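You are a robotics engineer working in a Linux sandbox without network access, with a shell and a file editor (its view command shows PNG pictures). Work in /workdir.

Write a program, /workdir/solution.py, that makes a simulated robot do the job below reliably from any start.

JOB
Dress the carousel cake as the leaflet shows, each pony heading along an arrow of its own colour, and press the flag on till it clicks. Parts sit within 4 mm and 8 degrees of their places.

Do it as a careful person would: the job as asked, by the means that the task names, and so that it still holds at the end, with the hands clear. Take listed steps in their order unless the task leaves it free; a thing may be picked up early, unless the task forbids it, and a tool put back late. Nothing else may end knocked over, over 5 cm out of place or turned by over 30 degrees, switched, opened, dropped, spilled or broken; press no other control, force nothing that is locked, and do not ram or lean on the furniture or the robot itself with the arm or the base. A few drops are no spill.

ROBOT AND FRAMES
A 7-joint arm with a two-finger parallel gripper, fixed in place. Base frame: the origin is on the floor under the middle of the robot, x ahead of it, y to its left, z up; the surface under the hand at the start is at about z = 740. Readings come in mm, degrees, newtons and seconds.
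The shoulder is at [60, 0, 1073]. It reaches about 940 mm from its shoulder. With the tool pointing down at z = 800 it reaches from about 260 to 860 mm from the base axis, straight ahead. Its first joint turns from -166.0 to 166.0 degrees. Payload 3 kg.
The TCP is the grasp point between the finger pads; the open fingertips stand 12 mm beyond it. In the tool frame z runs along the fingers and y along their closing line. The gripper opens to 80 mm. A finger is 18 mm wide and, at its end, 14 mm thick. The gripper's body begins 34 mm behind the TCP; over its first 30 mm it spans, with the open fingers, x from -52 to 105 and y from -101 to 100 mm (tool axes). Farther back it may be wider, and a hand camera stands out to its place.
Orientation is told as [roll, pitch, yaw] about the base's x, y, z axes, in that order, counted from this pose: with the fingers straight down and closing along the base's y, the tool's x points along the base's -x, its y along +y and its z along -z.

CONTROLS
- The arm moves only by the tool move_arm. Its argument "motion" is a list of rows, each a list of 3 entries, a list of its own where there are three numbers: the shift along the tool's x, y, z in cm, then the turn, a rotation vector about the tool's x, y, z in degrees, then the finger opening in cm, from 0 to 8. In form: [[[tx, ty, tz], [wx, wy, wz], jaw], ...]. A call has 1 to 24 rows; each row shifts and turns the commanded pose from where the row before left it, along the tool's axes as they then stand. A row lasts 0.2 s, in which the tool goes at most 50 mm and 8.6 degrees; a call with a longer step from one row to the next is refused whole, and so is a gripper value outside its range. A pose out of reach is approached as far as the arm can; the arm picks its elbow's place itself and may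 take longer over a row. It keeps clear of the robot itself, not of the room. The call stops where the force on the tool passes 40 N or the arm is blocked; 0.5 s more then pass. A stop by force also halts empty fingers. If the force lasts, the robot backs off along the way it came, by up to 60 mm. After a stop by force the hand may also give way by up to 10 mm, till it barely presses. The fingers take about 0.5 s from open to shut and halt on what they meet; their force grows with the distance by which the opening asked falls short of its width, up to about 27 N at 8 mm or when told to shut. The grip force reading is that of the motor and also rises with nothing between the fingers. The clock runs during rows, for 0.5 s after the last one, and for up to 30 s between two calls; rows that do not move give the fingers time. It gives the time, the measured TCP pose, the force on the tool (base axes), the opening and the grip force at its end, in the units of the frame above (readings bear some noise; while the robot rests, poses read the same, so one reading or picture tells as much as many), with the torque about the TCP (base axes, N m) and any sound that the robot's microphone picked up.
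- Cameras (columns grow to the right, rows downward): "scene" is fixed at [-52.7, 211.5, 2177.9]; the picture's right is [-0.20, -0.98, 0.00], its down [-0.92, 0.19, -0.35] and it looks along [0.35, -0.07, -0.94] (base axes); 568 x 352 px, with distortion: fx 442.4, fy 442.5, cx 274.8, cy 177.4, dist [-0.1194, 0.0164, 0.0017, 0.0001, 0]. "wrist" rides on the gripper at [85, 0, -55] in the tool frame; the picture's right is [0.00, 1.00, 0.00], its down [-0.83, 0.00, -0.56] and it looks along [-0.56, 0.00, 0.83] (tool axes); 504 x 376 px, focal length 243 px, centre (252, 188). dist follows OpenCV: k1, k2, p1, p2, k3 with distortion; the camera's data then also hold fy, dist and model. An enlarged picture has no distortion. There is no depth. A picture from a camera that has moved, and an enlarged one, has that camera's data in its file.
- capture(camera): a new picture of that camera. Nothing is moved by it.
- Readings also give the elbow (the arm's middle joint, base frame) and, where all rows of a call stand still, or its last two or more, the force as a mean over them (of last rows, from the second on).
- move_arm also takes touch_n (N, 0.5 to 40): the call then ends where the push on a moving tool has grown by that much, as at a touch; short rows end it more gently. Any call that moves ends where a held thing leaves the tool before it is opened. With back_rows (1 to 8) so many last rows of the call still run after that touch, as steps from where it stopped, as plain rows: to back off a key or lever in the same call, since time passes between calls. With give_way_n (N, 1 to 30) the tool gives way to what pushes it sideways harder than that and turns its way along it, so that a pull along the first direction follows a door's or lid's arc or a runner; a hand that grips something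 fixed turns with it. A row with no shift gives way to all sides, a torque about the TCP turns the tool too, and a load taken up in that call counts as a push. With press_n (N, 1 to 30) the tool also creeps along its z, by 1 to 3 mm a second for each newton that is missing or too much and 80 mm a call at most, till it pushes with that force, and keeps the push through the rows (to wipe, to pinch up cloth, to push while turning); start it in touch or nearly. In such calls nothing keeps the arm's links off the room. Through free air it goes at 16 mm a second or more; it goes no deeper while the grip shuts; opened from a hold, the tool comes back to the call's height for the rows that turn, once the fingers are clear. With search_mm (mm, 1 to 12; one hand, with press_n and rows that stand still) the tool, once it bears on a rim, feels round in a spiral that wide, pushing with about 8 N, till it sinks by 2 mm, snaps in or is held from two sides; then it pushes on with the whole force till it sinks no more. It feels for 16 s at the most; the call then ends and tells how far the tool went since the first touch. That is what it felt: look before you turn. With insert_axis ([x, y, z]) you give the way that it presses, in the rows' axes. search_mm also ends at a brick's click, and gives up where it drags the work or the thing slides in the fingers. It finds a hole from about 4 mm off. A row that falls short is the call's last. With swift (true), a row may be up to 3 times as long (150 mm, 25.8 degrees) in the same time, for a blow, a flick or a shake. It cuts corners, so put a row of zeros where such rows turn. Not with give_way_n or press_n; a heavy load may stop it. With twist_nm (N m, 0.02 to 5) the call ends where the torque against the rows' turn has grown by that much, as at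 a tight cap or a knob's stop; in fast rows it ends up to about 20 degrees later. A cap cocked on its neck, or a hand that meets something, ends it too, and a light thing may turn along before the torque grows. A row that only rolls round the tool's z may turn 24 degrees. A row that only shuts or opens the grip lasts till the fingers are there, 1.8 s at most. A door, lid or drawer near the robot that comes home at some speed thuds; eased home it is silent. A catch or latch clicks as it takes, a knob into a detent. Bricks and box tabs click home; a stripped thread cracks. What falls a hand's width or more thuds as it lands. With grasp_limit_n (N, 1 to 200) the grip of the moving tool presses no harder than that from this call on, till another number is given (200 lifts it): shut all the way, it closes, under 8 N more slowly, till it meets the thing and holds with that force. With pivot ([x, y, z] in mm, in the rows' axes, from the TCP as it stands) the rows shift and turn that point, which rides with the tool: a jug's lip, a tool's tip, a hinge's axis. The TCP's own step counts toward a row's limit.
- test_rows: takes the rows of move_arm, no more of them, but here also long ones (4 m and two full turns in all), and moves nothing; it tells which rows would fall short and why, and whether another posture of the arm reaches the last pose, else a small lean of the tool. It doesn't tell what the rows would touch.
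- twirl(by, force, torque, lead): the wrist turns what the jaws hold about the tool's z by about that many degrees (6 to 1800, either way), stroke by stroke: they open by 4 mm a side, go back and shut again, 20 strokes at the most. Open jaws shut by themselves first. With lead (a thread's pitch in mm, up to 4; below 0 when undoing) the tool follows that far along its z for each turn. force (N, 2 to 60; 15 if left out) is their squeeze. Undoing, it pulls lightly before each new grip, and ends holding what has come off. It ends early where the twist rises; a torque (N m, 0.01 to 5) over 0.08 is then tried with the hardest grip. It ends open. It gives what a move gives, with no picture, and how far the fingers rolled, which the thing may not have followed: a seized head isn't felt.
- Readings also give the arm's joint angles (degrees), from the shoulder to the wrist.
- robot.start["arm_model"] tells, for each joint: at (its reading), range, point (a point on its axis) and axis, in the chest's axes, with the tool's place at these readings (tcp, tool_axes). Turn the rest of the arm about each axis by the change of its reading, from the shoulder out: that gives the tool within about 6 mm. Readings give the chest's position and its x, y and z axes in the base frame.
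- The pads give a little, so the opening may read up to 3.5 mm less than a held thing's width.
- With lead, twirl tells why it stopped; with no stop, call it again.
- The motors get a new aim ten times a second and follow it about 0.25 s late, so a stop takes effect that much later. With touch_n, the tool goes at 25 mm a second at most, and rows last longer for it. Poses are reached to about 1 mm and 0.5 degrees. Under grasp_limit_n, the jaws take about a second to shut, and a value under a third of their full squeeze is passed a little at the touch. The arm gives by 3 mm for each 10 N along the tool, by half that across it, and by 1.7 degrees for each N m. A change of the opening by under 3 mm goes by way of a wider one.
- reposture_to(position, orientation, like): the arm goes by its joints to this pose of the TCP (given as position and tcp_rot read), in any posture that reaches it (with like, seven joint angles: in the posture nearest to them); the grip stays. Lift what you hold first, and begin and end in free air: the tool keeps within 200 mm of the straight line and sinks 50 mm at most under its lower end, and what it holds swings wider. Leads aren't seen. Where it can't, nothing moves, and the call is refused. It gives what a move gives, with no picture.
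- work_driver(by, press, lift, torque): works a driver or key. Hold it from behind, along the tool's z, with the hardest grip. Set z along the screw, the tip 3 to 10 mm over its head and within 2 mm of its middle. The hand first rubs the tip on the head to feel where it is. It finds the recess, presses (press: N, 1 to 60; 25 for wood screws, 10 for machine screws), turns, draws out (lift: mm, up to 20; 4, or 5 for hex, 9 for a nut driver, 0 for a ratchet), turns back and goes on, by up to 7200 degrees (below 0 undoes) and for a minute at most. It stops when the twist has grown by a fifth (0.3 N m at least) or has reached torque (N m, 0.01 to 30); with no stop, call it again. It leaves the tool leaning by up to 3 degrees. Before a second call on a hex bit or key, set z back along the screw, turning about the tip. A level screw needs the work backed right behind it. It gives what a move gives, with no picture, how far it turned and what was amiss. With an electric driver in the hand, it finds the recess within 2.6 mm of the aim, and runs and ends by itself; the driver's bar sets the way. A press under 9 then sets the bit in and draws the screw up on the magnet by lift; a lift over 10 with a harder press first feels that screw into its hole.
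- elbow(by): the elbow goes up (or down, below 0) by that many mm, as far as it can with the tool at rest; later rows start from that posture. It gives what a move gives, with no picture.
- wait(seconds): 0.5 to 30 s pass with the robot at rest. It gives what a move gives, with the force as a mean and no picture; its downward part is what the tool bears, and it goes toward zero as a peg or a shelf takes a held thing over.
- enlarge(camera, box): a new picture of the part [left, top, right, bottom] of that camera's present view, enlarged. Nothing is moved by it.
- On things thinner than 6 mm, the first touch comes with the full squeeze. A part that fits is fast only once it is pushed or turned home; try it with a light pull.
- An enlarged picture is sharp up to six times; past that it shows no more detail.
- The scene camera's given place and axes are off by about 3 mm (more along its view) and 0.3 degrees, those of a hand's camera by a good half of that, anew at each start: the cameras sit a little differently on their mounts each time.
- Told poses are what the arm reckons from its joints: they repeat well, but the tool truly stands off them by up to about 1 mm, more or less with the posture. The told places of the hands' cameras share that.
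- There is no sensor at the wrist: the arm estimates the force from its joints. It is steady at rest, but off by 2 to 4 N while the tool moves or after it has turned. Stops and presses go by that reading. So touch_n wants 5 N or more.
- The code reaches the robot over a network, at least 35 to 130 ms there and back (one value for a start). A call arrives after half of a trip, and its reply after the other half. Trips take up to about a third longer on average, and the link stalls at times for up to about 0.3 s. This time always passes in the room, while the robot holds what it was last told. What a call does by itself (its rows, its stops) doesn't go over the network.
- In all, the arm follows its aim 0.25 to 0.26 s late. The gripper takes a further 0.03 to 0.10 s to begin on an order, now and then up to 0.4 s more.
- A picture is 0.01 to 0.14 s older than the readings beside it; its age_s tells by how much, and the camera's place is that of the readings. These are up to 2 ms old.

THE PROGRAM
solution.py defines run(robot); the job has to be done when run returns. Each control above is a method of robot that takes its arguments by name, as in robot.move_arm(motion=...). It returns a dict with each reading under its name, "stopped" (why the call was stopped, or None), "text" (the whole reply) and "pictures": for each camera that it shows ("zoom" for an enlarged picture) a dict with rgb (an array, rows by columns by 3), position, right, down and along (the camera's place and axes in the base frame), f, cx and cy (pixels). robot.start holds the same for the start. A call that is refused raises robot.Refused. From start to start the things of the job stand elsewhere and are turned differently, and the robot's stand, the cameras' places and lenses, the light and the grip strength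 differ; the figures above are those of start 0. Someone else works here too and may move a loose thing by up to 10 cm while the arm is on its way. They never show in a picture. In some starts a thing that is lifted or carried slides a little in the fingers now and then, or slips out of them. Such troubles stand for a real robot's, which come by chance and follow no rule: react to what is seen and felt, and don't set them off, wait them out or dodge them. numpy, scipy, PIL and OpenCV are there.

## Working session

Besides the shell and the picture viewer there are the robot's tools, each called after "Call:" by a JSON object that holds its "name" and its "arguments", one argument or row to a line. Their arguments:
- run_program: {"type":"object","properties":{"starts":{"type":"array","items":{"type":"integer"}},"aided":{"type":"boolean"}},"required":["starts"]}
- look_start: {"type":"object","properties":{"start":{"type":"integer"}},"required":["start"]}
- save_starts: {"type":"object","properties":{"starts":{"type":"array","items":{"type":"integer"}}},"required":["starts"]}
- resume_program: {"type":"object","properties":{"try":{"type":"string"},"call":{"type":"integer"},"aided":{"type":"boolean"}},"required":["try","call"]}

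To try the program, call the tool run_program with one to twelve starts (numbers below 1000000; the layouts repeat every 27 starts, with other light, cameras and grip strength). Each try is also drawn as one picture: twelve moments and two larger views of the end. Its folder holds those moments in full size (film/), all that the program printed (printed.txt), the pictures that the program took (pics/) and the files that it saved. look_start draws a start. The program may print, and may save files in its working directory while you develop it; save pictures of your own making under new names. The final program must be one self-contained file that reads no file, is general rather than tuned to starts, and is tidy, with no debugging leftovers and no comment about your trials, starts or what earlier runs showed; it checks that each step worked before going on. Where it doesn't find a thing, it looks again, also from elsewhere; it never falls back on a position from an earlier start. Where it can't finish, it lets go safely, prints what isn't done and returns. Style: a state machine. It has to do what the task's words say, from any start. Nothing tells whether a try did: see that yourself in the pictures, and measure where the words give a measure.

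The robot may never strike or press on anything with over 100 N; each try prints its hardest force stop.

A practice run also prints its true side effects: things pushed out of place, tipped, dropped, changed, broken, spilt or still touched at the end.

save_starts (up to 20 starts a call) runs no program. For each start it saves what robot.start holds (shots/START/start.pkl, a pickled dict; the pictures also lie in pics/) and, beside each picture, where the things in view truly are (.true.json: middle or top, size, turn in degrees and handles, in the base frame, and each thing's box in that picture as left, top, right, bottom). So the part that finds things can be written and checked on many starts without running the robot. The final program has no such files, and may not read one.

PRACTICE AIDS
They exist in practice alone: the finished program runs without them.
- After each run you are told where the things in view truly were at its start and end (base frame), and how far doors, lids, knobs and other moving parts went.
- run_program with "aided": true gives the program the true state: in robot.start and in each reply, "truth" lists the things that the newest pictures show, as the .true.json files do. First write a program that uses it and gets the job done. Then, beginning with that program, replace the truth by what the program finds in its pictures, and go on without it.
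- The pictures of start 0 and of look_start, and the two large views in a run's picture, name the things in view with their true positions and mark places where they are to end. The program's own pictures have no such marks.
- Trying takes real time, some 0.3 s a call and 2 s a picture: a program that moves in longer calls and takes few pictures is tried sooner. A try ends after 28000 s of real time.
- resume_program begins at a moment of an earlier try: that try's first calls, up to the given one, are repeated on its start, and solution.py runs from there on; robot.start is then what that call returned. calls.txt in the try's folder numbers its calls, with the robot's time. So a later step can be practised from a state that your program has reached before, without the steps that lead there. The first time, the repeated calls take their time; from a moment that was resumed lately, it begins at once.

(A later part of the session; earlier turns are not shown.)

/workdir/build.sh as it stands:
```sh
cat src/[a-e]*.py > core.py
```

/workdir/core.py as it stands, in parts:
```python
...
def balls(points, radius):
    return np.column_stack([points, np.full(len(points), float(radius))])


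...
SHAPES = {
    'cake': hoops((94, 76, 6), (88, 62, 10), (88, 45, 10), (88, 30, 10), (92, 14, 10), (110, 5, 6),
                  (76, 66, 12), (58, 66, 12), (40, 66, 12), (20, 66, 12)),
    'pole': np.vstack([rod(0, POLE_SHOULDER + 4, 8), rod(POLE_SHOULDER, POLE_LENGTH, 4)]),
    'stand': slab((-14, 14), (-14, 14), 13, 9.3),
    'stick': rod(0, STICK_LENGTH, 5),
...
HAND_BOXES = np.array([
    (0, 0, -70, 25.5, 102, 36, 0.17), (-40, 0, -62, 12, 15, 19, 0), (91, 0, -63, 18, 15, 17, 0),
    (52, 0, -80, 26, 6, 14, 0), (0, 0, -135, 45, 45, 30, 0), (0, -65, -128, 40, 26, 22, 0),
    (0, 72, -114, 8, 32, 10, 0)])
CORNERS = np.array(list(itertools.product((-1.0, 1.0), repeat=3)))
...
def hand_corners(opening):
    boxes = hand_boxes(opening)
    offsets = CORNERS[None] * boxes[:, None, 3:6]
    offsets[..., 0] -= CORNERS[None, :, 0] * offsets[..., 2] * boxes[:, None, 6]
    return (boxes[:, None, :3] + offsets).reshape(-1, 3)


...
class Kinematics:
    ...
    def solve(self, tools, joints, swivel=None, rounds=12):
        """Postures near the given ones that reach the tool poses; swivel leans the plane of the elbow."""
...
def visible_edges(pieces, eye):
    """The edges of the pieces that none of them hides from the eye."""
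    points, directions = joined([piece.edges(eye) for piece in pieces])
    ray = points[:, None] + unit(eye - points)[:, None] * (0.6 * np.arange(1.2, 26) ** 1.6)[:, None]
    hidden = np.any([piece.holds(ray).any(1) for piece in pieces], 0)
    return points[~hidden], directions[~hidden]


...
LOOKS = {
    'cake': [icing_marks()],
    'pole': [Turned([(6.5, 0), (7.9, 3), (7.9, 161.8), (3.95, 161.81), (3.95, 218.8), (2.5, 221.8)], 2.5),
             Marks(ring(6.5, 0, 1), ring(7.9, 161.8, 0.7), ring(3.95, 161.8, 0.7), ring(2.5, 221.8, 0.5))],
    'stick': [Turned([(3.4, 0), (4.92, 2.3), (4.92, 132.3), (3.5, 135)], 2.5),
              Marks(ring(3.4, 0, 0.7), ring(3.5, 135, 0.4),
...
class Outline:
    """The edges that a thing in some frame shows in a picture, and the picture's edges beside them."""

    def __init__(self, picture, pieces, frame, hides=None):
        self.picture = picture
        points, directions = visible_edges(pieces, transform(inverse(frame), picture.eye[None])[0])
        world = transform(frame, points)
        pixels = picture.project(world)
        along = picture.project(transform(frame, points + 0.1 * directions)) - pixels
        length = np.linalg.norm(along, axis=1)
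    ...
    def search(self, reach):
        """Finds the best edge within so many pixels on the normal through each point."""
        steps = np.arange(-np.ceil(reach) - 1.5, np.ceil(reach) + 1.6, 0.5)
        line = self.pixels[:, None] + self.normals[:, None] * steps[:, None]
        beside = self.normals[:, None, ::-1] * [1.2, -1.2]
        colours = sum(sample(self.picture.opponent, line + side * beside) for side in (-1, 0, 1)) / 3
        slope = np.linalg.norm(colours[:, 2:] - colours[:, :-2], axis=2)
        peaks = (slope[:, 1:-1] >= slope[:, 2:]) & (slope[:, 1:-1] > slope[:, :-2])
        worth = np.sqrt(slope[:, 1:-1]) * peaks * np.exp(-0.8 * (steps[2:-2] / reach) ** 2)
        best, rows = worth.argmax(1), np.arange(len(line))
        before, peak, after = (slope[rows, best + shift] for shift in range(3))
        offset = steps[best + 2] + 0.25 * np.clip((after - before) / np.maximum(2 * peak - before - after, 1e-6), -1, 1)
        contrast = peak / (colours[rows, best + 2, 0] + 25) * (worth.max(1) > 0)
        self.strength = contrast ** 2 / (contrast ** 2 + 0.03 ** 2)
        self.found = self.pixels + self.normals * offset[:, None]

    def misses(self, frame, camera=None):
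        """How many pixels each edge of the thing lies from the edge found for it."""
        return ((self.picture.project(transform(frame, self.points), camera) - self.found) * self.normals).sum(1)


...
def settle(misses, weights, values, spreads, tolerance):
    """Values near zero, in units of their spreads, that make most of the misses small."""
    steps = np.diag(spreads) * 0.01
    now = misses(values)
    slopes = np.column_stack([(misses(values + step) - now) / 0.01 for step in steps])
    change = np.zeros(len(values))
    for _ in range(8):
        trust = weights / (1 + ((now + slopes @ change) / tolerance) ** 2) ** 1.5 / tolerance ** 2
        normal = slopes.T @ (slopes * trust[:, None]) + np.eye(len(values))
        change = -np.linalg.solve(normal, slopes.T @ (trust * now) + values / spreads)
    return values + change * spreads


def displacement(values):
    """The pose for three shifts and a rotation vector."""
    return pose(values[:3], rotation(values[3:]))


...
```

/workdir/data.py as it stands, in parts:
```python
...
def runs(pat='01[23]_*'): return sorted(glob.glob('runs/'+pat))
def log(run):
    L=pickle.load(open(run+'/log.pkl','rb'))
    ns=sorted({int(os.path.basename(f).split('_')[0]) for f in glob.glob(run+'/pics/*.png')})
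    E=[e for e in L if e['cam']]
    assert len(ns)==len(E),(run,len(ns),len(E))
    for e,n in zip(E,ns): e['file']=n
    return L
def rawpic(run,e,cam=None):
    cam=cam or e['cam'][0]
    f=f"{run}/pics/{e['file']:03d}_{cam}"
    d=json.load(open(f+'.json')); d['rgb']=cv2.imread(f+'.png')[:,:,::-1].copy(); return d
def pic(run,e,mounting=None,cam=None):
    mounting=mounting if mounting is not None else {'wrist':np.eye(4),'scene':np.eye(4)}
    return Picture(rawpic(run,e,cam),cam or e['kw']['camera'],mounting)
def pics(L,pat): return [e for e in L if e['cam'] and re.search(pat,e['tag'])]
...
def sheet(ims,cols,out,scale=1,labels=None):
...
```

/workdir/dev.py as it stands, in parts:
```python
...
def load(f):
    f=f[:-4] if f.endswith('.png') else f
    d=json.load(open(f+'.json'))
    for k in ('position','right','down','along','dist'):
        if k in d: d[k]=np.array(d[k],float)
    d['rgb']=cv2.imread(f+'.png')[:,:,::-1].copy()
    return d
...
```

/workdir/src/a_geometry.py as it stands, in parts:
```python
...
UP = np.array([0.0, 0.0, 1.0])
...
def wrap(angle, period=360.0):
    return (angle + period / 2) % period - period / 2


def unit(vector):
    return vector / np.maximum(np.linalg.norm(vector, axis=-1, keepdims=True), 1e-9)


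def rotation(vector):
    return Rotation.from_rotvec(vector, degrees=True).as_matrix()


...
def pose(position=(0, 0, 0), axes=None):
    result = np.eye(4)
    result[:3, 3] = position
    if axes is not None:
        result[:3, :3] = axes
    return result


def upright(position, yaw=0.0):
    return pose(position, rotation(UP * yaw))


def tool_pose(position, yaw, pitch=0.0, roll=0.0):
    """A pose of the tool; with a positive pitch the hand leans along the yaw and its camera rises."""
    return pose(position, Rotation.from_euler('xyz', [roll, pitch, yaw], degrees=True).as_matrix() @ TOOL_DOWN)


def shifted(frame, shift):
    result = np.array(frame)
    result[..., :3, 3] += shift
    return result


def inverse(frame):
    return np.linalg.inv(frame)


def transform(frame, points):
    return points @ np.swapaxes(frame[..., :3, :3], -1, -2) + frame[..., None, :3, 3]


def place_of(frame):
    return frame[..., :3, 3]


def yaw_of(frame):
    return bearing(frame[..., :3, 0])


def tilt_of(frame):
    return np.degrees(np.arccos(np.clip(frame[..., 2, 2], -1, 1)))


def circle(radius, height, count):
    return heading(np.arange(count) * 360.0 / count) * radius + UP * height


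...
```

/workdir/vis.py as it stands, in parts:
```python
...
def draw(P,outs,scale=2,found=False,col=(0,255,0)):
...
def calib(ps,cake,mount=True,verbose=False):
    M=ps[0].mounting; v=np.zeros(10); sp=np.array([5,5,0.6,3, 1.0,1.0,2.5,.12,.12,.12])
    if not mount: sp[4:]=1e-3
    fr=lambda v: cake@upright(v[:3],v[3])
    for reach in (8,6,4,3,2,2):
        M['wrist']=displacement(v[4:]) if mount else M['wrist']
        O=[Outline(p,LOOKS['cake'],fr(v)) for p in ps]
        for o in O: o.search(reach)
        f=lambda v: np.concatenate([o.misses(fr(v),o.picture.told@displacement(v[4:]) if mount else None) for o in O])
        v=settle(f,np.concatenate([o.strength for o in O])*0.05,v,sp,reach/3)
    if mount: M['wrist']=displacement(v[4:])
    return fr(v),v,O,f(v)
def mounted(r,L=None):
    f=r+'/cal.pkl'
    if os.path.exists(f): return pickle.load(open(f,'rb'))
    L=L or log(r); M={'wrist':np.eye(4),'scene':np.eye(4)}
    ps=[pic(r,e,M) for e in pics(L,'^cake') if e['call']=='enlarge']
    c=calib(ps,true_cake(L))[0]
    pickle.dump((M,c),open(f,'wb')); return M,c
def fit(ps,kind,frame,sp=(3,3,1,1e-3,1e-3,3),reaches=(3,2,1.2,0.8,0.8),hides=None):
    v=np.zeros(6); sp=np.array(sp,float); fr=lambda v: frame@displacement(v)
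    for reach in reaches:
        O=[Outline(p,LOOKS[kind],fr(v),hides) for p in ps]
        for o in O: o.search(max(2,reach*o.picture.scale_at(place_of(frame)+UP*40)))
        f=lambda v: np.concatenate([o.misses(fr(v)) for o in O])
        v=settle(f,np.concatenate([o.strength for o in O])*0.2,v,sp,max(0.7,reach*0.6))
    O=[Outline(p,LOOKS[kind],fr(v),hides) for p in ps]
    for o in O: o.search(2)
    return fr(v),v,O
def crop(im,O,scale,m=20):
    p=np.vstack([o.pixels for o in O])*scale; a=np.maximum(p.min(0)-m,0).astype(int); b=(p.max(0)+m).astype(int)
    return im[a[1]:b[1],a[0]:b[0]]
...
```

```bash
cd /workdir; cat > src/d1_pictures.py <<'E'


# ----------------------------------------------------------------------------------------------
# Pictures
# ----------------------------------------------------------------------------------------------
def ramp(values, low, high):
    return np.clip((values - low) / (high - low), 0, 1)


def sample(image, pixels):
    """The image's values at pixel coordinates of shape (rows, columns, 2)."""
    if not pixels.size:
        return np.zeros(pixels.shape[:2] + image.shape[2:], np.float32)
    return cv2.remap(image, (pixels - 0.5).astype(np.float32), None, cv2.INTER_LINEAR, borderMode=cv2.BORDER_REPLICATE)


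class Picture:
    """A picture with its camera; the mounting errors, as far as they are known, are shared between pictures."""

    def __init__(self, data, camera, mounting, tool, opening):
        self.rgb, self.camera, self.mounting = data['rgb'], camera, mounting
        self.tool, self.opening = tool, opening
        axes = np.column_stack([data['right'], data['down'], data['along']])
        self.told = pose(data['position'], Rotation.from_matrix(axes).as_matrix())
        self.focal = np.array([data['f'], data.get('fy', data['f'])], float)
        self.centre = np.array([data['cx'], data['cy']], float)
        self.distortion = np.array(data['dist'], float) if 'dist' in data else None
        self.size = np.array(self.rgb.shape[1::-1])

    @property
    def frame(self):
        return self.told @ self.mounting[self.camera]

    @property
    def eye(self):
        return place_of(self.frame)

    def scale_at(self, points):
        """Pixels per mm at these points."""
        return self.focal[0] / np.maximum((points - self.eye) @ self.frame[:3, 2], 1)

    def project(self, points, frame=None):
        """Pixel coordinates of points; those that the lens cannot see land far outside."""
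        frame = self.frame if frame is None else frame
        local = (np.asarray(points, float) - frame[:3, 3]) @ frame[:3, :3]
        plane = local[..., :2] / np.maximum(local[..., 2:], 1e-3)
        if self.distortion is not None:
            k1, k2, p1, p2, k3 = self.distortion
            square = np.minimum((plane ** 2).sum(-1, keepdims=True), 2.0)
            plane = (plane * (1 + square * (k1 + square * (k2 + square * k3)) + 2 * (plane @ [p2, p1])[..., None])
                     + square * [p2, p1])
        return np.clip(plane * self.focal + self.centre, -1e4, 1e4)

    @functools.cached_property
    def clear(self):
        """Where the picture shows the room rather than its border or the fingers."""
        mask = np.zeros(self.rgb.shape[:2], np.uint8)
        mask[3:-3, 3:-3] = 1
        corners = hand_corners(self.opening).reshape(-1, len(CORNERS), 3)
        for box in corners[len(HAND_BOXES):] if self.camera == 'wrist' else corners:
            cv2.fillConvexPoly(mask, cv2.convexHull(self.project(transform(self.tool, box)).astype(np.int32)), 0)
        return mask.astype(bool)

    def look_up(self, image, pixels):
        cells = np.clip(pixels, 0, self.size - 1).astype(int)
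        return image[cells[..., 1], cells[..., 0]]

    def shows(self, pixels):
        return self.look_up(self.clear, pixels)

    @functools.cached_property
    def opponent(self):
        """Brightness and two colour differences, lightly smoothed."""
        mix = np.array([(0.33, 0.34, 0.33), (1.0, -1.0, 0.0), (0.0, 0.8, -0.8)], np.float32)
        return cv2.GaussianBlur(self.rgb.astype(np.float32) @ mix.T, (0, 0), 0.7)

    @functools.cached_property
    def paints(self):
        """How well each pixel fits the paints of the kit, from 0 to 1, whatever its brightness."""
        red, green, blue = np.log(cv2.GaussianBlur(self.rgb.astype(np.float32), (0, 0), 0.6) + 6).transpose(2, 0, 1)
        rosy, warm = red + blue - 2 * green, red - blue
        return {'pink': ramp(rosy, 0.2, 0.5),
                'yellow': ramp(rosy, -0.42, -0.65) * ramp(warm, 1.1, 1.45),
                'blue': ramp(warm, 0.6, 0.3) * ramp(np.abs(rosy), 0.4, 0.25),
                'green': ramp(green - red, 0.1, 0.25) * ramp(rosy, -0.2, -0.45)}

    @functools.cached_property
    def grain(self):
        """The direction across the edge at each pixel, as a complex number of twice its angle."""
        across, down = (cv2.Sobel(self.opponent, cv2.CV_32F, dx, 1 - dx) / 8 for dx in (1, 0))
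        floor = (0.025 * (self.opponent[..., 0] + 25)) ** 2
        return ((across + 1j * down) ** 2).sum(2) / ((across ** 2 + down ** 2).sum(2) + floor)


class Cameras:
    """Takes pictures, whole or enlarged round a place."""

    def __init__(self, robot, arm):
        self.robot, self.arm = robot, arm
        self.mounting = {'wrist': np.eye(4), 'scene': np.eye(4)}
        self.first = {name: self._picture(data, name) for name, data in robot.start['pictures'].items()}
        self.on_tool = inverse(arm.tool) @ self.first['wrist'].told

    def _picture(self, data, camera):
        return Picture(data, camera, self.mounting, self.arm.tool, self.arm.opening)

    def whole(self, camera='wrist'):
        return self._picture(self.robot.capture(camera=camera)['pictures'][camera], camera)

    def enlarged(self, points, camera='wrist'):
        """A picture that just holds these points."""
        lens = self.first[camera]
        pixels = lens.project(points, self.arm.tool @ self.on_tool if camera == 'wrist' else None)
        pixels = np.clip(pixels, 0, lens.size)
        low, high = pixels.min(0), pixels.max(0)
        half = lens.size * np.clip(((high - low + 8) / lens.size).max(), 1 / 6, 1) / 2
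        if half[0] > 0.45 * lens.size[0]:
            return self.whole(camera)
        middle = np.clip((low + high) / 2, half, lens.size - half)
        box = [int(round(value)) for value in (*(middle - half), *(middle + half))]
        return self._picture(self.robot.enlarge(camera=camera, box=box)['pictures']['zoom'], camera)

    def viewing_pose(self, target, distance, yaw, pitch):
        """The tool pose from which the hand's camera looks at a target."""
        tool = tool_pose((0, 0, 0), yaw, pitch)
        camera = tool @ self.on_tool
        return shifted(tool, target - camera[:3, 2] * distance - place_of(camera))
E
cat > src/d3_fitting.py <<'E'


# ----------------------------------------------------------------------------------------------
# Laying a thing's edges onto the edges in pictures
# ----------------------------------------------------------------------------------------------
NOTHING = np.zeros((0, 4))


def hidden_by(blockers, eye, points):
    """Which points lie behind one of the balls."""
    rays, offsets = unit(points - eye), blockers[:, :3] - eye
    along = rays @ offsets.T
    passing = (offsets ** 2).sum(1) - along ** 2 < blockers[:, 3] ** 2
    return (passing & (along > 0) & (along + blockers[:, 3] < np.linalg.norm(points - eye, axis=1)[:, None])).any(1)


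class Outline:
    """The edges that a thing in some frame shows in a picture, and the picture's edges beside them."""

    def __init__(self, picture, kind, frame, blockers=NOTHING):
        self.picture = picture
        points, directions = visible_edges(LOOKS[kind], transform(inverse(frame), picture.eye[None])[0])
        world = transform(frame, points)
        pixels = picture.project(world)
        along = picture.project(transform(frame, points + 0.1 * directions)) - pixels
        length = np.linalg.norm(along, axis=1) / (0.1 * picture.scale_at(world))
        good = picture.shows(pixels) & (length > 0.25) & ~hidden_by(blockers, picture.eye, world)
        self.points, self.directions, self.pixels = points[good], directions[good], pixels[good]
        self.normals = unit(along[good])[:, ::-1] * [1, -1]
        self.share = good.sum() / max(1, (length > 0.25).sum())
        self.scale = picture.scale_at(world).mean() if len(world) else 1.0
        self.found = self.strength = None

    def search(self, reach):
        """Finds the best edge within so many pixels on the normal through each point."""
        steps = np.arange(-np.ceil(reach) - 1.5, np.ceil(reach) + 1.6, 0.5)
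        line = self.pixels[:, None] + self.normals[:, None] * steps[:, None]
        beside = self.normals[:, None, ::-1] * [1.2, -1.2]
        left, middle, right = (sample(self.picture.opponent, line + side * beside) for side in (-1, 0, 1))
        colours = (left + middle + right) / 3
        slope = np.linalg.norm(colours[:, 2:] - colours[:, :-2], axis=2)
        peaks = (slope[:, 1:-1] >= slope[:, 2:]) & (slope[:, 1:-1] > slope[:, :-2])
        askew = np.linalg.norm(right - left, axis=2)[:, 2:-2] / 2.4
        floor = 0.025 * (colours[:, 2:-2, 0] + 25)
        strength = peaks * slope[:, 1:-1] ** 2 / (slope[:, 1:-1] ** 2 + 4 * askew ** 2 + floor ** 2)
        worth = strength * slope[:, 1:-1] ** 0.25 * np.exp(-0.8 * (steps[2:-2] / reach) ** 2)
        best, rows = worth.argmax(1), np.arange(len(line))
        before, peak, after = (slope[rows, best + shift] for shift in range(3))
        offset = steps[best + 2] + 0.25 * np.clip((after - before) / np.maximum(2 * peak - before - after, 1e-6), -1, 1)
        self.strength = strength[rows, best]
        self.found = self.pixels + self.normals * offset[:, None]
        return self

    def misses(self, frame, camera=None):
        """How many pixels each edge of the thing lies from the edge found for it."""
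        return ((self.picture.project(transform(frame, self.points), camera) - self.found) * self.normals).sum(1)

    def agreement(self, frames, slack):
        """How well the picture's edges run along these ones in each of many frames, give or take slack mm."""
        blur = max(0.5, slack * self.scale)
        grain = ndimage.gaussian_filter(self.picture.grain, blur) - ndimage.gaussian_filter(self.picture.grain, 4 * blur)
        chosen = slice(None, None, 1 + len(self.points) // 130)
        pixels = self.picture.project(transform(frames, self.points[chosen]))
        along = self.picture.project(transform(frames, (self.points + 0.1 * self.directions)[chosen])) - pixels
        expected = -np.exp(2j * np.arctan2(along[..., 1], along[..., 0]))
        return ((self.picture.look_up(grain, pixels) * expected.conj()).real * self.picture.shows(pixels)).mean(1)


def settle(misses, weights, values, spreads, tolerance):
    """Values near zero, in units of their spreads, that make most of the misses small."""
    now = misses(values)
    slopes = np.column_stack([(misses(values + step) - now) / 0.01 if step.any() else 0 * now
                              for step in np.diag(spreads) * 0.01])
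    change = np.zeros(len(values))
    for _ in range(8):
        trust = weights / (1 + ((now + slopes @ change) / tolerance) ** 2) ** 1.5 / tolerance ** 2
        normal = slopes.T @ (slopes * trust[:, None]) + np.eye(len(values))
        change = -np.linalg.solve(normal, slopes.T @ (trust * now) + values / np.maximum(spreads, 1e-9))
    return values + change * spreads


def displacement(values):
    """The pose for three shifts and a rotation vector."""
    return pose(values[:3], rotation(values[3:]))


class Sighting:
    """A frame for a thing, with the share of its edges that the pictures bear out."""

    def __init__(self, frame, support):
        self.frame, self.support = frame, support


def fitted(pictures, kind, frame, spreads, pivot=None, blockers=NOTHING, reaches=(2.5, 1.5, 0.9, 0.6)):
    """Lays a thing's edges onto the pictures; it may shift and turn along the pivot's axes by about the spreads."""
    pivot = pose(place_of(frame)) if pivot is None else pivot
    values, spreads, rest = np.zeros(6), np.array(spreads, float), inverse(pivot) @ frame

    def moved(by):
        return pivot @ displacement(by) @ rest

    def outlines(reach):
        drawn = [Outline(picture, kind, moved(values), blockers) for picture in pictures]
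        return [outline.search(max(1.5, reach * outline.scale)) for outline in drawn if outline.share > 0.2]

    for reach in reaches:
        seen = outlines(reach)
        if not seen:
            return Sighting(frame, 0.0)
        tolerance = np.concatenate([np.full(len(o.points), max(0.6, 0.25 * reach * o.scale)) for o in seen])
        values = settle(lambda by: np.concatenate([outline.misses(moved(by)) for outline in seen]),
                        0.2 * np.concatenate([outline.strength for outline in seen]), values, spreads, tolerance)
    borne = [o.strength * np.exp(-0.5 * (o.misses(moved(values)) / (0.6 + 0.06 * o.scale)) ** 2) for o in outlines(0.4)]
    return Sighting(moved(values), np.concatenate(borne).mean() if borne else 0.0)


def displacements(*ranges):
    """The poses for all combinations of three shifts and three turns."""
    values = np.array(list(itertools.product(*[np.atleast_1d(entry) for entry in ranges])), float)
    frames = np.tile(np.eye(4), (len(values), 1, 1))
    frames[:, :3, 3], frames[:, :3, :3] = values[:, :3], rotation(values[:, 3:])
    return frames


def span(reach, step):
    return np.arange(-np.floor(reach / step), np.floor(reach / step) + 1) * step


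def likeliest(pictures, kind, frame, frames, slack, count, blockers=NOTHING):
    """The few distinct frames, out of many near a given one, in which a thing best agrees with the pictures."""
    drawn = [Outline(picture, kind, frame, blockers) for picture in pictures]
    score = sum((outline.agreement(frames, slack) for outline in drawn if outline.share > 0.2), np.zeros(len(frames)))
    marks = transform(frames, SHAPES[kind][::max(1, len(SHAPES[kind]) // 6), :3] + [3, 0, 0])
    chosen = []
    while len(chosen) < count and np.isfinite(score.max()):
        chosen.append(frames[score.argmax()])
        score[np.linalg.norm(marks - marks[score.argmax()], axis=2).max(1) < 1.5 + 2 * slack] = -np.inf
    return chosen


def best_of(sightings):
    return max(sightings, key=lambda sighting: sighting.support, default=Sighting(np.eye(4), 0.0))
E
sh build.sh
python3 - <<'E'
s=open('data.py').read()
s=s.replace("""    for e,n in zip(E,ns): e['file']=n
""","""    for e,n in zip(E,ns): e['file']=n
    last=None
    for e in L:
        if 'position' in e['reply'] and (last is None or e['call'] not in ('capture','enlarge')): last=e['reply']
        e['tool']=tool_pose(last['position'],last['tcp_rot'][2],last['tcp_rot'][1],last['tcp_rot'][0]); e['opening']=last['opening']
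""").replace("cam or e['kw']['camera'],mounting)","cam or e['kw']['camera'],mounting,e['tool'],e['opening'])")
open('data.py','w').write(s)
s=open('vis.py').read()
s=s.replace("Outline(p,LOOKS['cake'],fr(v))","Outline(p,'cake',fr(v))").replace("Outline(p,LOOKS[kind],fr(v),hides)","Outline(p,kind,fr(v))")
s+='''
def show(P,kind,frames,scale=2,mask=False):
    O=[Outline(P,kind,f) for f in frames]; im=draw(P,[],scale)
    for o,c in zip(O,((0,255,0),(0,128,255),(255,0,255))*9):
        for p in o.pixels: cv2.circle(im,tuple(np.round((p*scale-0.5)*16).astype(int)),10,c,-1,cv2.LINE_AA,4)
    if mask:
        m=cv2.resize(P.clear.astype(np.uint8),im.shape[1::-1],interpolation=0); im[cv2.morphologyEx(m,cv2.MORPH_GRADIENT,np.ones((2,2)))>0]=(0,255,255)
    return im
'''
open('vis.py','w').write(s)
E
cat > /tmp/s9.py <<'E'
import sys; sys.path.insert(0,'/workdir')
from vis import *
r='runs/012_start2'; L=log(r); M,c=mounted(r,L); ims=[]
for t in ('side2','pony6:lifted','stick7:above','canopy14:lifted','bead15:above','flag16:lifted'):
    e=pics(L,t)[0]; P=pic(r,e,M); k=e['extra'].get('kind','cake'); ims.append(show(P,k,[e['extra'].get('frame',c)],1.3,True))
sheet(ims,3,'/tmp/a.png')
E
OMP_NUM_THREADS=1 python3 /tmp/s9.py
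```

```text
(no output)
```

View /tmp/a.png

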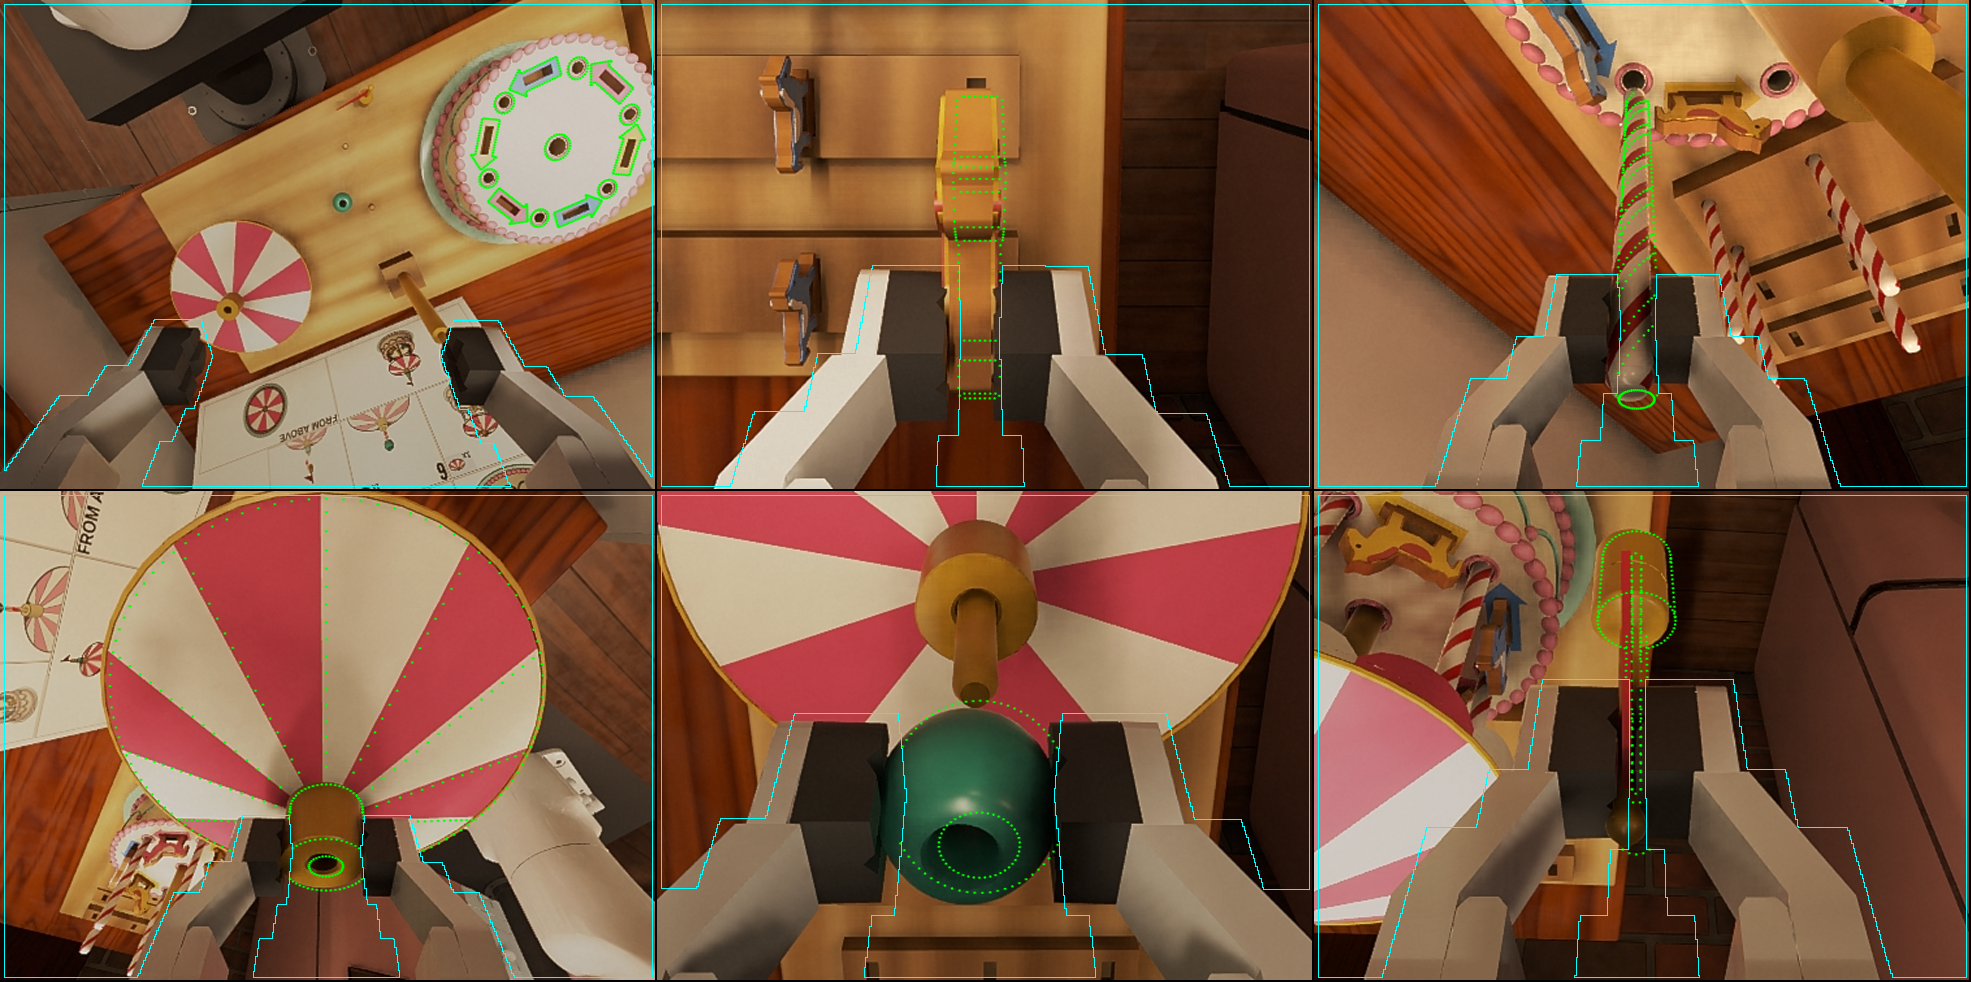

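```bash
cd /workdir; cat > src/d4_measuring.py <<'E'


# ----------------------------------------------------------------------------------------------
# Measuring a thing whose place is roughly known
# ----------------------------------------------------------------------------------------------
# How far each kind may be turned about its own axis unnoticed, and the step in which to search for that.
SPIN_SEARCH = {'cake': (4, 1), 'pole': (0, 1), 'stick': (90, 12), 'pony': (4, 2), 'canopy': (15, 1.5), 'bead': (0, 1),
               'flag': (18, 3)}


def measure_standing(pictures, kind, frame, reach=4.0, lean=0.0, blockers=NOTHING):
    """Finds a thing within reach of where it is thought to stand."""
    spin, step = SPIN_SEARCH[kind]
    slack = max(0.5, reach / 8)
    shifts = span(reach, 1.6 * slack)
    frames = frame @ displacements(shifts, shifts, 0, 0, 0, span(spin, step))
    spreads = (2, 2, 0.5, lean, lean, spin / 3)
    return best_of(fitted(pictures, kind, start, spreads, start, blockers, (1.5 + slack, 1.2, 0.8, 0.6))
                   for start in likeliest(pictures, kind, frame, frames, slack, 4, blockers))


def measure_held(picture, kind, frame):
    """Finds the part between the fingers, where it may have slid and tipped in the plane of the pads."""
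    axis = frame[:3, 2]
    across = unit(np.cross(picture.tool[:3, 1], axis))
    height = (place_of(picture.tool) - place_of(frame)) @ axis
    pivot = pose(place_of(frame) + axis * height, np.column_stack([across, np.cross(axis, across), axis]))
    spin, step = SPIN_SEARCH[kind]
    spreads = (2, 1.5, 2, 0.7, 15 if kind == 'bead' else 2, min(spin, 30) / 3)

    def fit(start):
        return fitted([picture], kind, start, spreads, start @ inverse(frame) @ pivot, reaches=(1.8, 1.1, 0.7, 0.5))

    def around(start, *ranges):
        frames = start @ inverse(frame) @ pivot @ displacements(*ranges) @ inverse(pivot) @ frame
        return [fit(guess) for guess in likeliest([picture], kind, start, frames, 0.45, 4)]

    near = best_of(around(frame, span(2.1, 0.7), span(2.1, 0.7), span(2.1, 0.7), 0, span(1.5, 1.5), 0))
    aside = (place_of(near.frame @ inverse(frame) @ pivot) - place_of(pivot)) @ pivot[:3, 1]
    tilts = span(30, 3) if kind == 'bead' else span(12, 1)
    far = best_of(around(frame, span(6, 0.75), aside, np.arange(-32, 5, 1.0), 0, tilts, 0))
    best = best_of([near, far])
    turned = best_of(around(best.frame, 0, span(1, 0.5), span(3, 1), 0, 0, span(spin, step / 2)))
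    return best_of([best, turned])
E
sh build.sh; cat > ev_hand.py <<'E'
from vis import *
import sys,time
KINDS=('pony','stick','pole','canopy','bead','flag')
def truth_for(e,kind,f):
    T=[t for t in e['reply'].get('truth',[]) if kind in t['name']]
    mid=lambda t: transform(f,np.array([[15. if kind=='flag' else 0,0,t['size'][2]/2]]))[0]
    if not T: return None,None
    t=min(T,key=lambda t:np.linalg.norm(np.array(t['centre'])-mid(t))); return t,np.array(t['centre'])-mid(t)
if __name__=='__main__':
  out=[]
  for r in runs(sys.argv[1]):
    L=log(r); M,c=mounted(r,L)
    for e in pics(L,sys.argv[2]):
        if e['kw']['camera']!='wrist': continue
        k=e['extra']['kind']; f=e['extra']['frame']; P=pic(r,e,M); t0=time.time()
        tag=e['tag'].split(':')[1]
        s=measure_standing([P],k,f@upright((1.5,-2,0),2),lean=0.5 if tag=='placed' else 0) if tag in('pre','placed') else measure_held(P,k,f)
        t,d=truth_for(e,k,s.frame); R=e['tool'][:3,:3]; lv=np.column_stack([unit(np.cross(R[:,1],UP)),R[:,1],UP])
        foot=(place_of(s.frame)-place_of(f))@lv
        out.append(dict(run=r,n=e['n'],tag=e['tag'],kind=k,sup=s.support,foot=foot,tilt=tilt_of(s.frame),ttilt=t and t['tilt'],err=None if t is None else d@lv,dt=time.time()-t0,frame=s.frame,yaw=None if t is None else wrap(yaw_of(s.frame)-t['yaw'])))
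  pickle.dump(out,open(sys.argv[3],'wb'))
E
cat > ev_sum.py <<'E'
import pickle,sys,numpy as np,collections
O=[o for f in sys.argv[1:] for o in pickle.load(open(f,'rb'))]
G=collections.defaultdict(list)
for o in O: G[o['kind'],o['tag'].split(':')[1]].append(o)
for k,v in sorted(G.items()):
    E=np.array([o['err'] for o in v if o['err'] is not None]); s=[o['sup'] for o in v]
    print(k,len(v),'sup',np.round(np.percentile(s,[0,10,50]),2),'err',np.round(np.median(E,0),1) if len(E) else '','sd',np.round(E.std(0),1) if len(E) else '','foot',np.round(np.median([o['foot'] for o in v],0),1),'tilt',np.round(np.percentile([o['tilt'] for o in v],[50,90]),1),'dt',round(np.mean([o['dt'] for o in v]),1))
n=0
for o in O:
    if (o['err'] is not None and np.abs(o['err']).max()>2.3) or abs(o['tilt']-(o['ttilt'] or 0))>(1.6 if o['kind']!='bead' else 4) or np.abs(o['foot']).max()>3:
        n+=1
        if n<45: print(o['run'][5:],o['n'],o['tag'],'sup %.2f'%o['sup'],'foot',np.round(o['foot'],1),'tilt %.1f'%o['tilt'],o['ttilt'],'err',None if o['err'] is None else np.round(o['err'],1))
print(n)
E
export OMP_NUM_THREADS=1; time (python3 ev_hand.py '013_start1*' ':(lifted|above|pre)' /tmp/h1.pkl & python3 ev_hand.py '01[23]_start[2-9]*' ':(lifted|above|pre)' /tmp/h2.pkl; wait); python3 ev_sum.py /tmp/h1.pkl /tmp/h2.pkl
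```

```text
('bead', 'above') 14 sup [0.65 0.69 0.83] err [-0.   0.3  0.5] sd [0.6 0.8 0.7] foot [ 0.4 -0.3 -0.1] tilt [0.6 1.1] dt 0.7
('bead', 'lifted') 15 sup [0.55 0.8  0.85] err [-0.2  0.1  0.5] sd [0.5 0.8 0.6] foot [ 0.4 -0.1 -0.4] tilt [0.5 1.5] dt 0.8
('bead', 'pre') 15 sup [0.66 0.72 0.85] err [0.3 0.1 0.3] sd [0.5 0.7 0.3] foot [-0.2  0.  -0.3] tilt [0. 0.] dt 0.1
('canopy', 'above') 12 sup [0.73 0.75 0.78] err [0.1 0.2 0.5] sd [0.5 0.5 0.5] foot [-0.1 -0.1 -0.6] tilt [0.2 0.5] dt 1.1
('canopy', 'lifted') 12 sup [0.73 0.76 0.79] err [ 0.2 -0.2  0.1] sd [0.5 0.7 0.6] foot [-0.2  0.2 -0.2] tilt [0.2 0.4] dt 1.1
('canopy', 'pre') 12 sup [0.72 0.76 0.83] err [ 0.1 -0.1  0.2] sd [0.6 0.7 0.3] foot [-0.1  0.1 -0.2] tilt [0. 0.] dt 0.2
('flag', 'above') 3 sup [0.72 0.73 0.74] err [0.5 1.3 0.3] sd [0. 0. 0.] foot [-0.8 -0.   0.3] tilt [0.2 0.4] dt 1.1
('flag', 'lifted') 3 sup [0.68 0.69 0.73] err [ 0.1  0.8 -0.6] sd [0.2 1.  0.4] foot [-1.4  0.1  1.2] tilt [0.3 0.4] dt 1.1
('flag', 'pre') 5 sup [0.69 0.7  0.72] err [0.7 0.1 0. ] sd [0.6 0.5 0. ] foot [ 0.3  0.3 -0.1] tilt [0. 0.] dt 0.2
('pole', 'above') 12 sup [0.61 0.63 0.72] err [-0.3 -0.1  0.1] sd [1.4 0.5 0.7] foot [ 0.3  0.2 -0.2] tilt [0.4 3.2] dt 0.8
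('pole', 'lifted') 12 sup [0.56 0.57 0.67] err [-0.1  0.1  0.7] sd [3.1 0.5 1. ] foot [ 0.5  0.3 -0.4] tilt [0.4 3.4] dt 1.0
('pole', 'pre') 12 sup [0.48 0.6  0.66] err [ 0.4 -0.1  0.1] sd [0.6 0.6 0.3] foot [-0.4  0.1 -0.1] tilt [0. 0.] dt 0.1
('pony', 'above') 83 sup [0.5  0.57 0.67] err [ 0.2  0.1 -0.5] sd [0.8 0.7 0.7] foot [-0.1  0.1  0.4] tilt [0.6 1.2] dt 0.9
('pony', 'lifted') 83 sup [0.45 0.53 0.71] err [ 0.1 -0.  -0.1] sd [0.9 0.7 1. ] foot [0.  0.1 0.2] tilt [0.4 1.8] dt 0.9
('pony', 'pre') 83 sup [0.43 0.52 0.7 ] err [ 0.2  0.1 -0. ] sd [0.7 0.7 0.3] foot [-0.2 -0.1  0. ] tilt [0. 0.] dt 0.1
('stick', 'above') 71 sup [0.53 0.6  0.68] err [-0.2  0.1  0.5] sd [0.9 0.7 1.6] foot [-0.2 -0.1 -0.5] tilt [0.4 0.8] dt 1.1
('stick', 'lifted') 71 sup [0.56 0.61 0.73] err [0.3 0.2 0.4] sd [0.7 0.7 2.8] foot [-0.3 -0.2 -0.1] tilt [0.3 0.7] dt 1.1
('stick', 'pre') 71 sup [0.54 0.62 0.67] err [ 0.5  0.2 -0.5] sd [0.6 0.7 0.4] foot [-0.5 -0.2 -0. ] tilt [0. 0.] dt 0.2
013_start1 67 pole:lifted sup 0.56 foot [10.3  0.  -1.6] tilt 3.2 0 err [-3.8  0.2  1.8]
013_start1 72 pole:above sup 0.62 foot [11.4 -0.4 -1.1] tilt 3.4 0 err [-4.2  0.2  1.1]
013_start1 168 pony5:above sup 0.71 foot [-1.3 -0.1 -2.3] tilt 3.1 0 err [ 0.6 -0.1  1.7]
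013_start1 298 stick10:lifted sup 0.71 foot [ -0.4  -1.  -17.9] tilt 0.4 0 err [ 0.8  1.  -0.1]
013_start1 303 stick10:above sup 0.65 foot [ -0.   -0.6 -21.4] tilt 1.1 0 err [-1.9  0.6  2.8]
013_start1 321 stick11:lifted sup 0.61 foot [-0.9  0.2  2.3] tilt 0.4 0 err [ 0.7  0.3 -3. ]
013_start10 159 pony3:lifted sup 0.47 foot [-5.6 -0.   5.3] tilt 6.0 0 err [ 2.6 -0.2 -4.9]
013_start10 187 pony4:above sup 0.58 foot [-3.9  0.7  0.5] tilt 2.0 0 err [ 1.2 -0.1 -0.9]
013_start10 205 pony4:lifted sup 0.69 foot [  1.5  -0.  -15.8] tilt 3.3 3 err [ 0.5  0.6 -0.9]
013_start10 211 pony4:above sup 0.60 foot [  0.9   0.5 -15.9] tilt 3.0 3 err [ 0.  -0.3 -0.6]
013_start10 343 stick12:lifted sup 0.57 foot [ -0.4  -0.5 -18.7] tilt 1.0 0 err [-0.4  0.3 19.3]
013_start14 47 pole:above sup 0.76 foot [3.4 0.7 1. ] tilt 1.1 0 err [-1.4  0.2 -1.1]
013_start14 293 stick11:lifted sup 0.66 foot [-0.2 -0.3  2.9] tilt 0.2 0 err [ 0.2  0.3 -2.9]
013_start14 299 stick11:above sup 0.61 foot [0.  0.1 2. ] tilt 0.8 0 err [-0.5 -0.  -2.7]
013_start15 324 stick11:lifted sup 0.64 foot [-0.3  0.1  3.1] tilt 0.3 0 err [-1.  -0.3 -3.2]
013_start15 330 stick11:above sup 0.58 foot [0.8 0.1 2.6] tilt 0.5 0 err [-1.  -0.4 -2.6]
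013_start18 43 pole:lifted sup 0.60 foot [ 9.4 -1.4 -0.6] tilt 3.4 0 err [-3.6  0.   0.8]
013_start18 146 pony3:lifted sup 0.50 foot [-7.6  0.8  7.2] tilt 7.0 0 err [ 4.  -1.2 -5.8]
013_start18 424 bead:lifted sup 0.87 foot [-3.5 -0.4 -0.5] tilt 0.1 0 err [ 0.3 -0.   0. ]
013_start18 429 bead:above sup 0.81 foot [-3.4 -0.2 -0.1] tilt 0.3 0 err [0.6 0.3 0.1]
013_start19 43 pole:lifted sup 0.63 foot [10.5 -0.1 -0.7] tilt 3.3 0 err [-4.7 -0.5  0.8]
013_start19 71 bead:above sup 0.90 foot [-1.2 -0.3 -3.9] tilt 1.2 1 err [-0.6  0.5  0.5]
013_start19 209 pony4:lifted sup 0.57 foot [2.7 0.5 0.2] tilt 3.2 1 err [-1.1 -0.6 -0.1]
013_start19 233 pony2:lifted sup 0.59 foot [2.1 0.3 0. ] tilt 1.9 0 err [-1.1 -0.8  0.6]
013_start19 261 pony2:above sup 0.54 foot [ 5.2  0.3 -3.8] tilt 6.9 4 err [-1.5 -0.8  1.8]
012_start2 194 pony2:lifted sup 0.59 foot [ 1.5 -0.7  1.2] tilt 2.4 0 err [-0.5  0.9 -1.3]
012_start2 198 pony2:above sup 0.62 foot [ 2.7 -1.2 -0.9] tilt 0.7 0 err [-2.4  0.7  0.5]
012_start2 357 stick10:lifted sup 0.61 foot [ 0.2 -1.4 -8.5] tilt 0.4 0 err [-0.7  1.8  9.4]
012_start2 362 stick10:above sup 0.65 foot [ 0.1 -1.2 -9.8] tilt 0.6 0 err [-1.2  1.7  9.8]
013_start21 47 pole:above sup 0.70 foot [ 3.5  0.  -0.5] tilt 0.8 0 err [-0.6  0.4  0.7]
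013_start25 269 stick11:lifted sup 0.68 foot [ 0.3 -0.5  2.6] tilt 0.4 0 err [-0.9  0.7 -2.4]
013_start3 45 pole:above sup 0.61 foot [ 9.3 -0.1  0.9] tilt 3.6 0 err [-1.9 -0.2 -1.1]
013_start3 271 stick10:lifted sup 0.61 foot [-0.7 -0.1 -4.5] tilt 0.5 0 err [ 1.4 -0.5  4.6]
013_start3 276 stick10:above sup 0.59 foot [-1.   0.2 -6. ] tilt 0.2 0 err [1.1 0.2 6.2]
013_start3 294 stick11:lifted sup 0.60 foot [-1.2  0.4  2. ] tilt 0.3 0 err [ 1.2  0.6 -2.4]
013_start3 300 stick11:above sup 0.57 foot [-0.1 -0.1 -2.3] tilt 1.0 0 err [-1.3  0.5  2.7]
013_start3 318 stick12:lifted sup 0.56 foot [-0.1 -0.4  3.7] tilt 0.3 0 err [-0.6  0.5 -3.1]
013_start4 348 canopy:above sup 0.78 foot [-3.7  0.4 -5.5] tilt 1.2 1 err [ 0.6 -0.7 -0.3]
013_start4 372 bead:above sup 0.84 foot [-1.8  0.4 -3.3] tilt 0.1 0 err [ 0.7 -1.2 -0.7]
013_start6 65 pole:lifted sup 0.62 foot [ 25.8   0.9 -27.7] tilt 8.2 0 err [-9.2 -0.3  2. ]
013_start6 69 pole:above sup 0.72 foot [  1.2   1.  -28.1] tilt 0.2 0 err [-0.9 -0.2  1.1]
013_start6 219 pony4:above sup 0.50 foot [ 0.3  0.2 -1.9] tilt 1.9 0 err [-0.6  0.2  2.4]
42
real	3m31.585s
user	4m58.009s
sys	1m50.064s
```

```bash
cd /workdir; cat > ev_show.py <<'E'
from vis import *
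import sys
O=[o for f in ('/tmp/h1.pkl','/tmp/h2.pkl') for o in pickle.load(open(f,'rb'))]
ims=[];lab=[]
for a in sys.argv[2:]:
    s,n=a.split(':'); o=[o for o in O if o['run'].endswith('start'+s) and o['n']==int(n)][0]
    r=o['run']; L=log(r); M,c=mounted(r,L); e=[e for e in L if e['n']==o['n']][0]; P=pic(r,e,M); sc=float(sys.argv[1])
    Ou=[Outline(P,o['kind'],o['frame']),Outline(P,o['kind'],e['extra']['frame'])]
    ims+=[crop(show(P,o['kind'],[o['frame']],sc),Ou,sc,25),crop(draw(P,[],sc),Ou,sc,25)]; lab+=[a,'']
H=max(i.shape[0] for i in ims); cv2.imwrite('/tmp/a.png',np.hstack([cv2.copyMakeBorder(i,0,H-i.shape[0],0,3,0) for i in ims])[:,:,::-1])
E
OMP_NUM_THREADS=1 python3 ev_show.py 2.6 1:67 3:45 10:159 18:146 19:209 10:187 1:168
```

```text
(no output)
```

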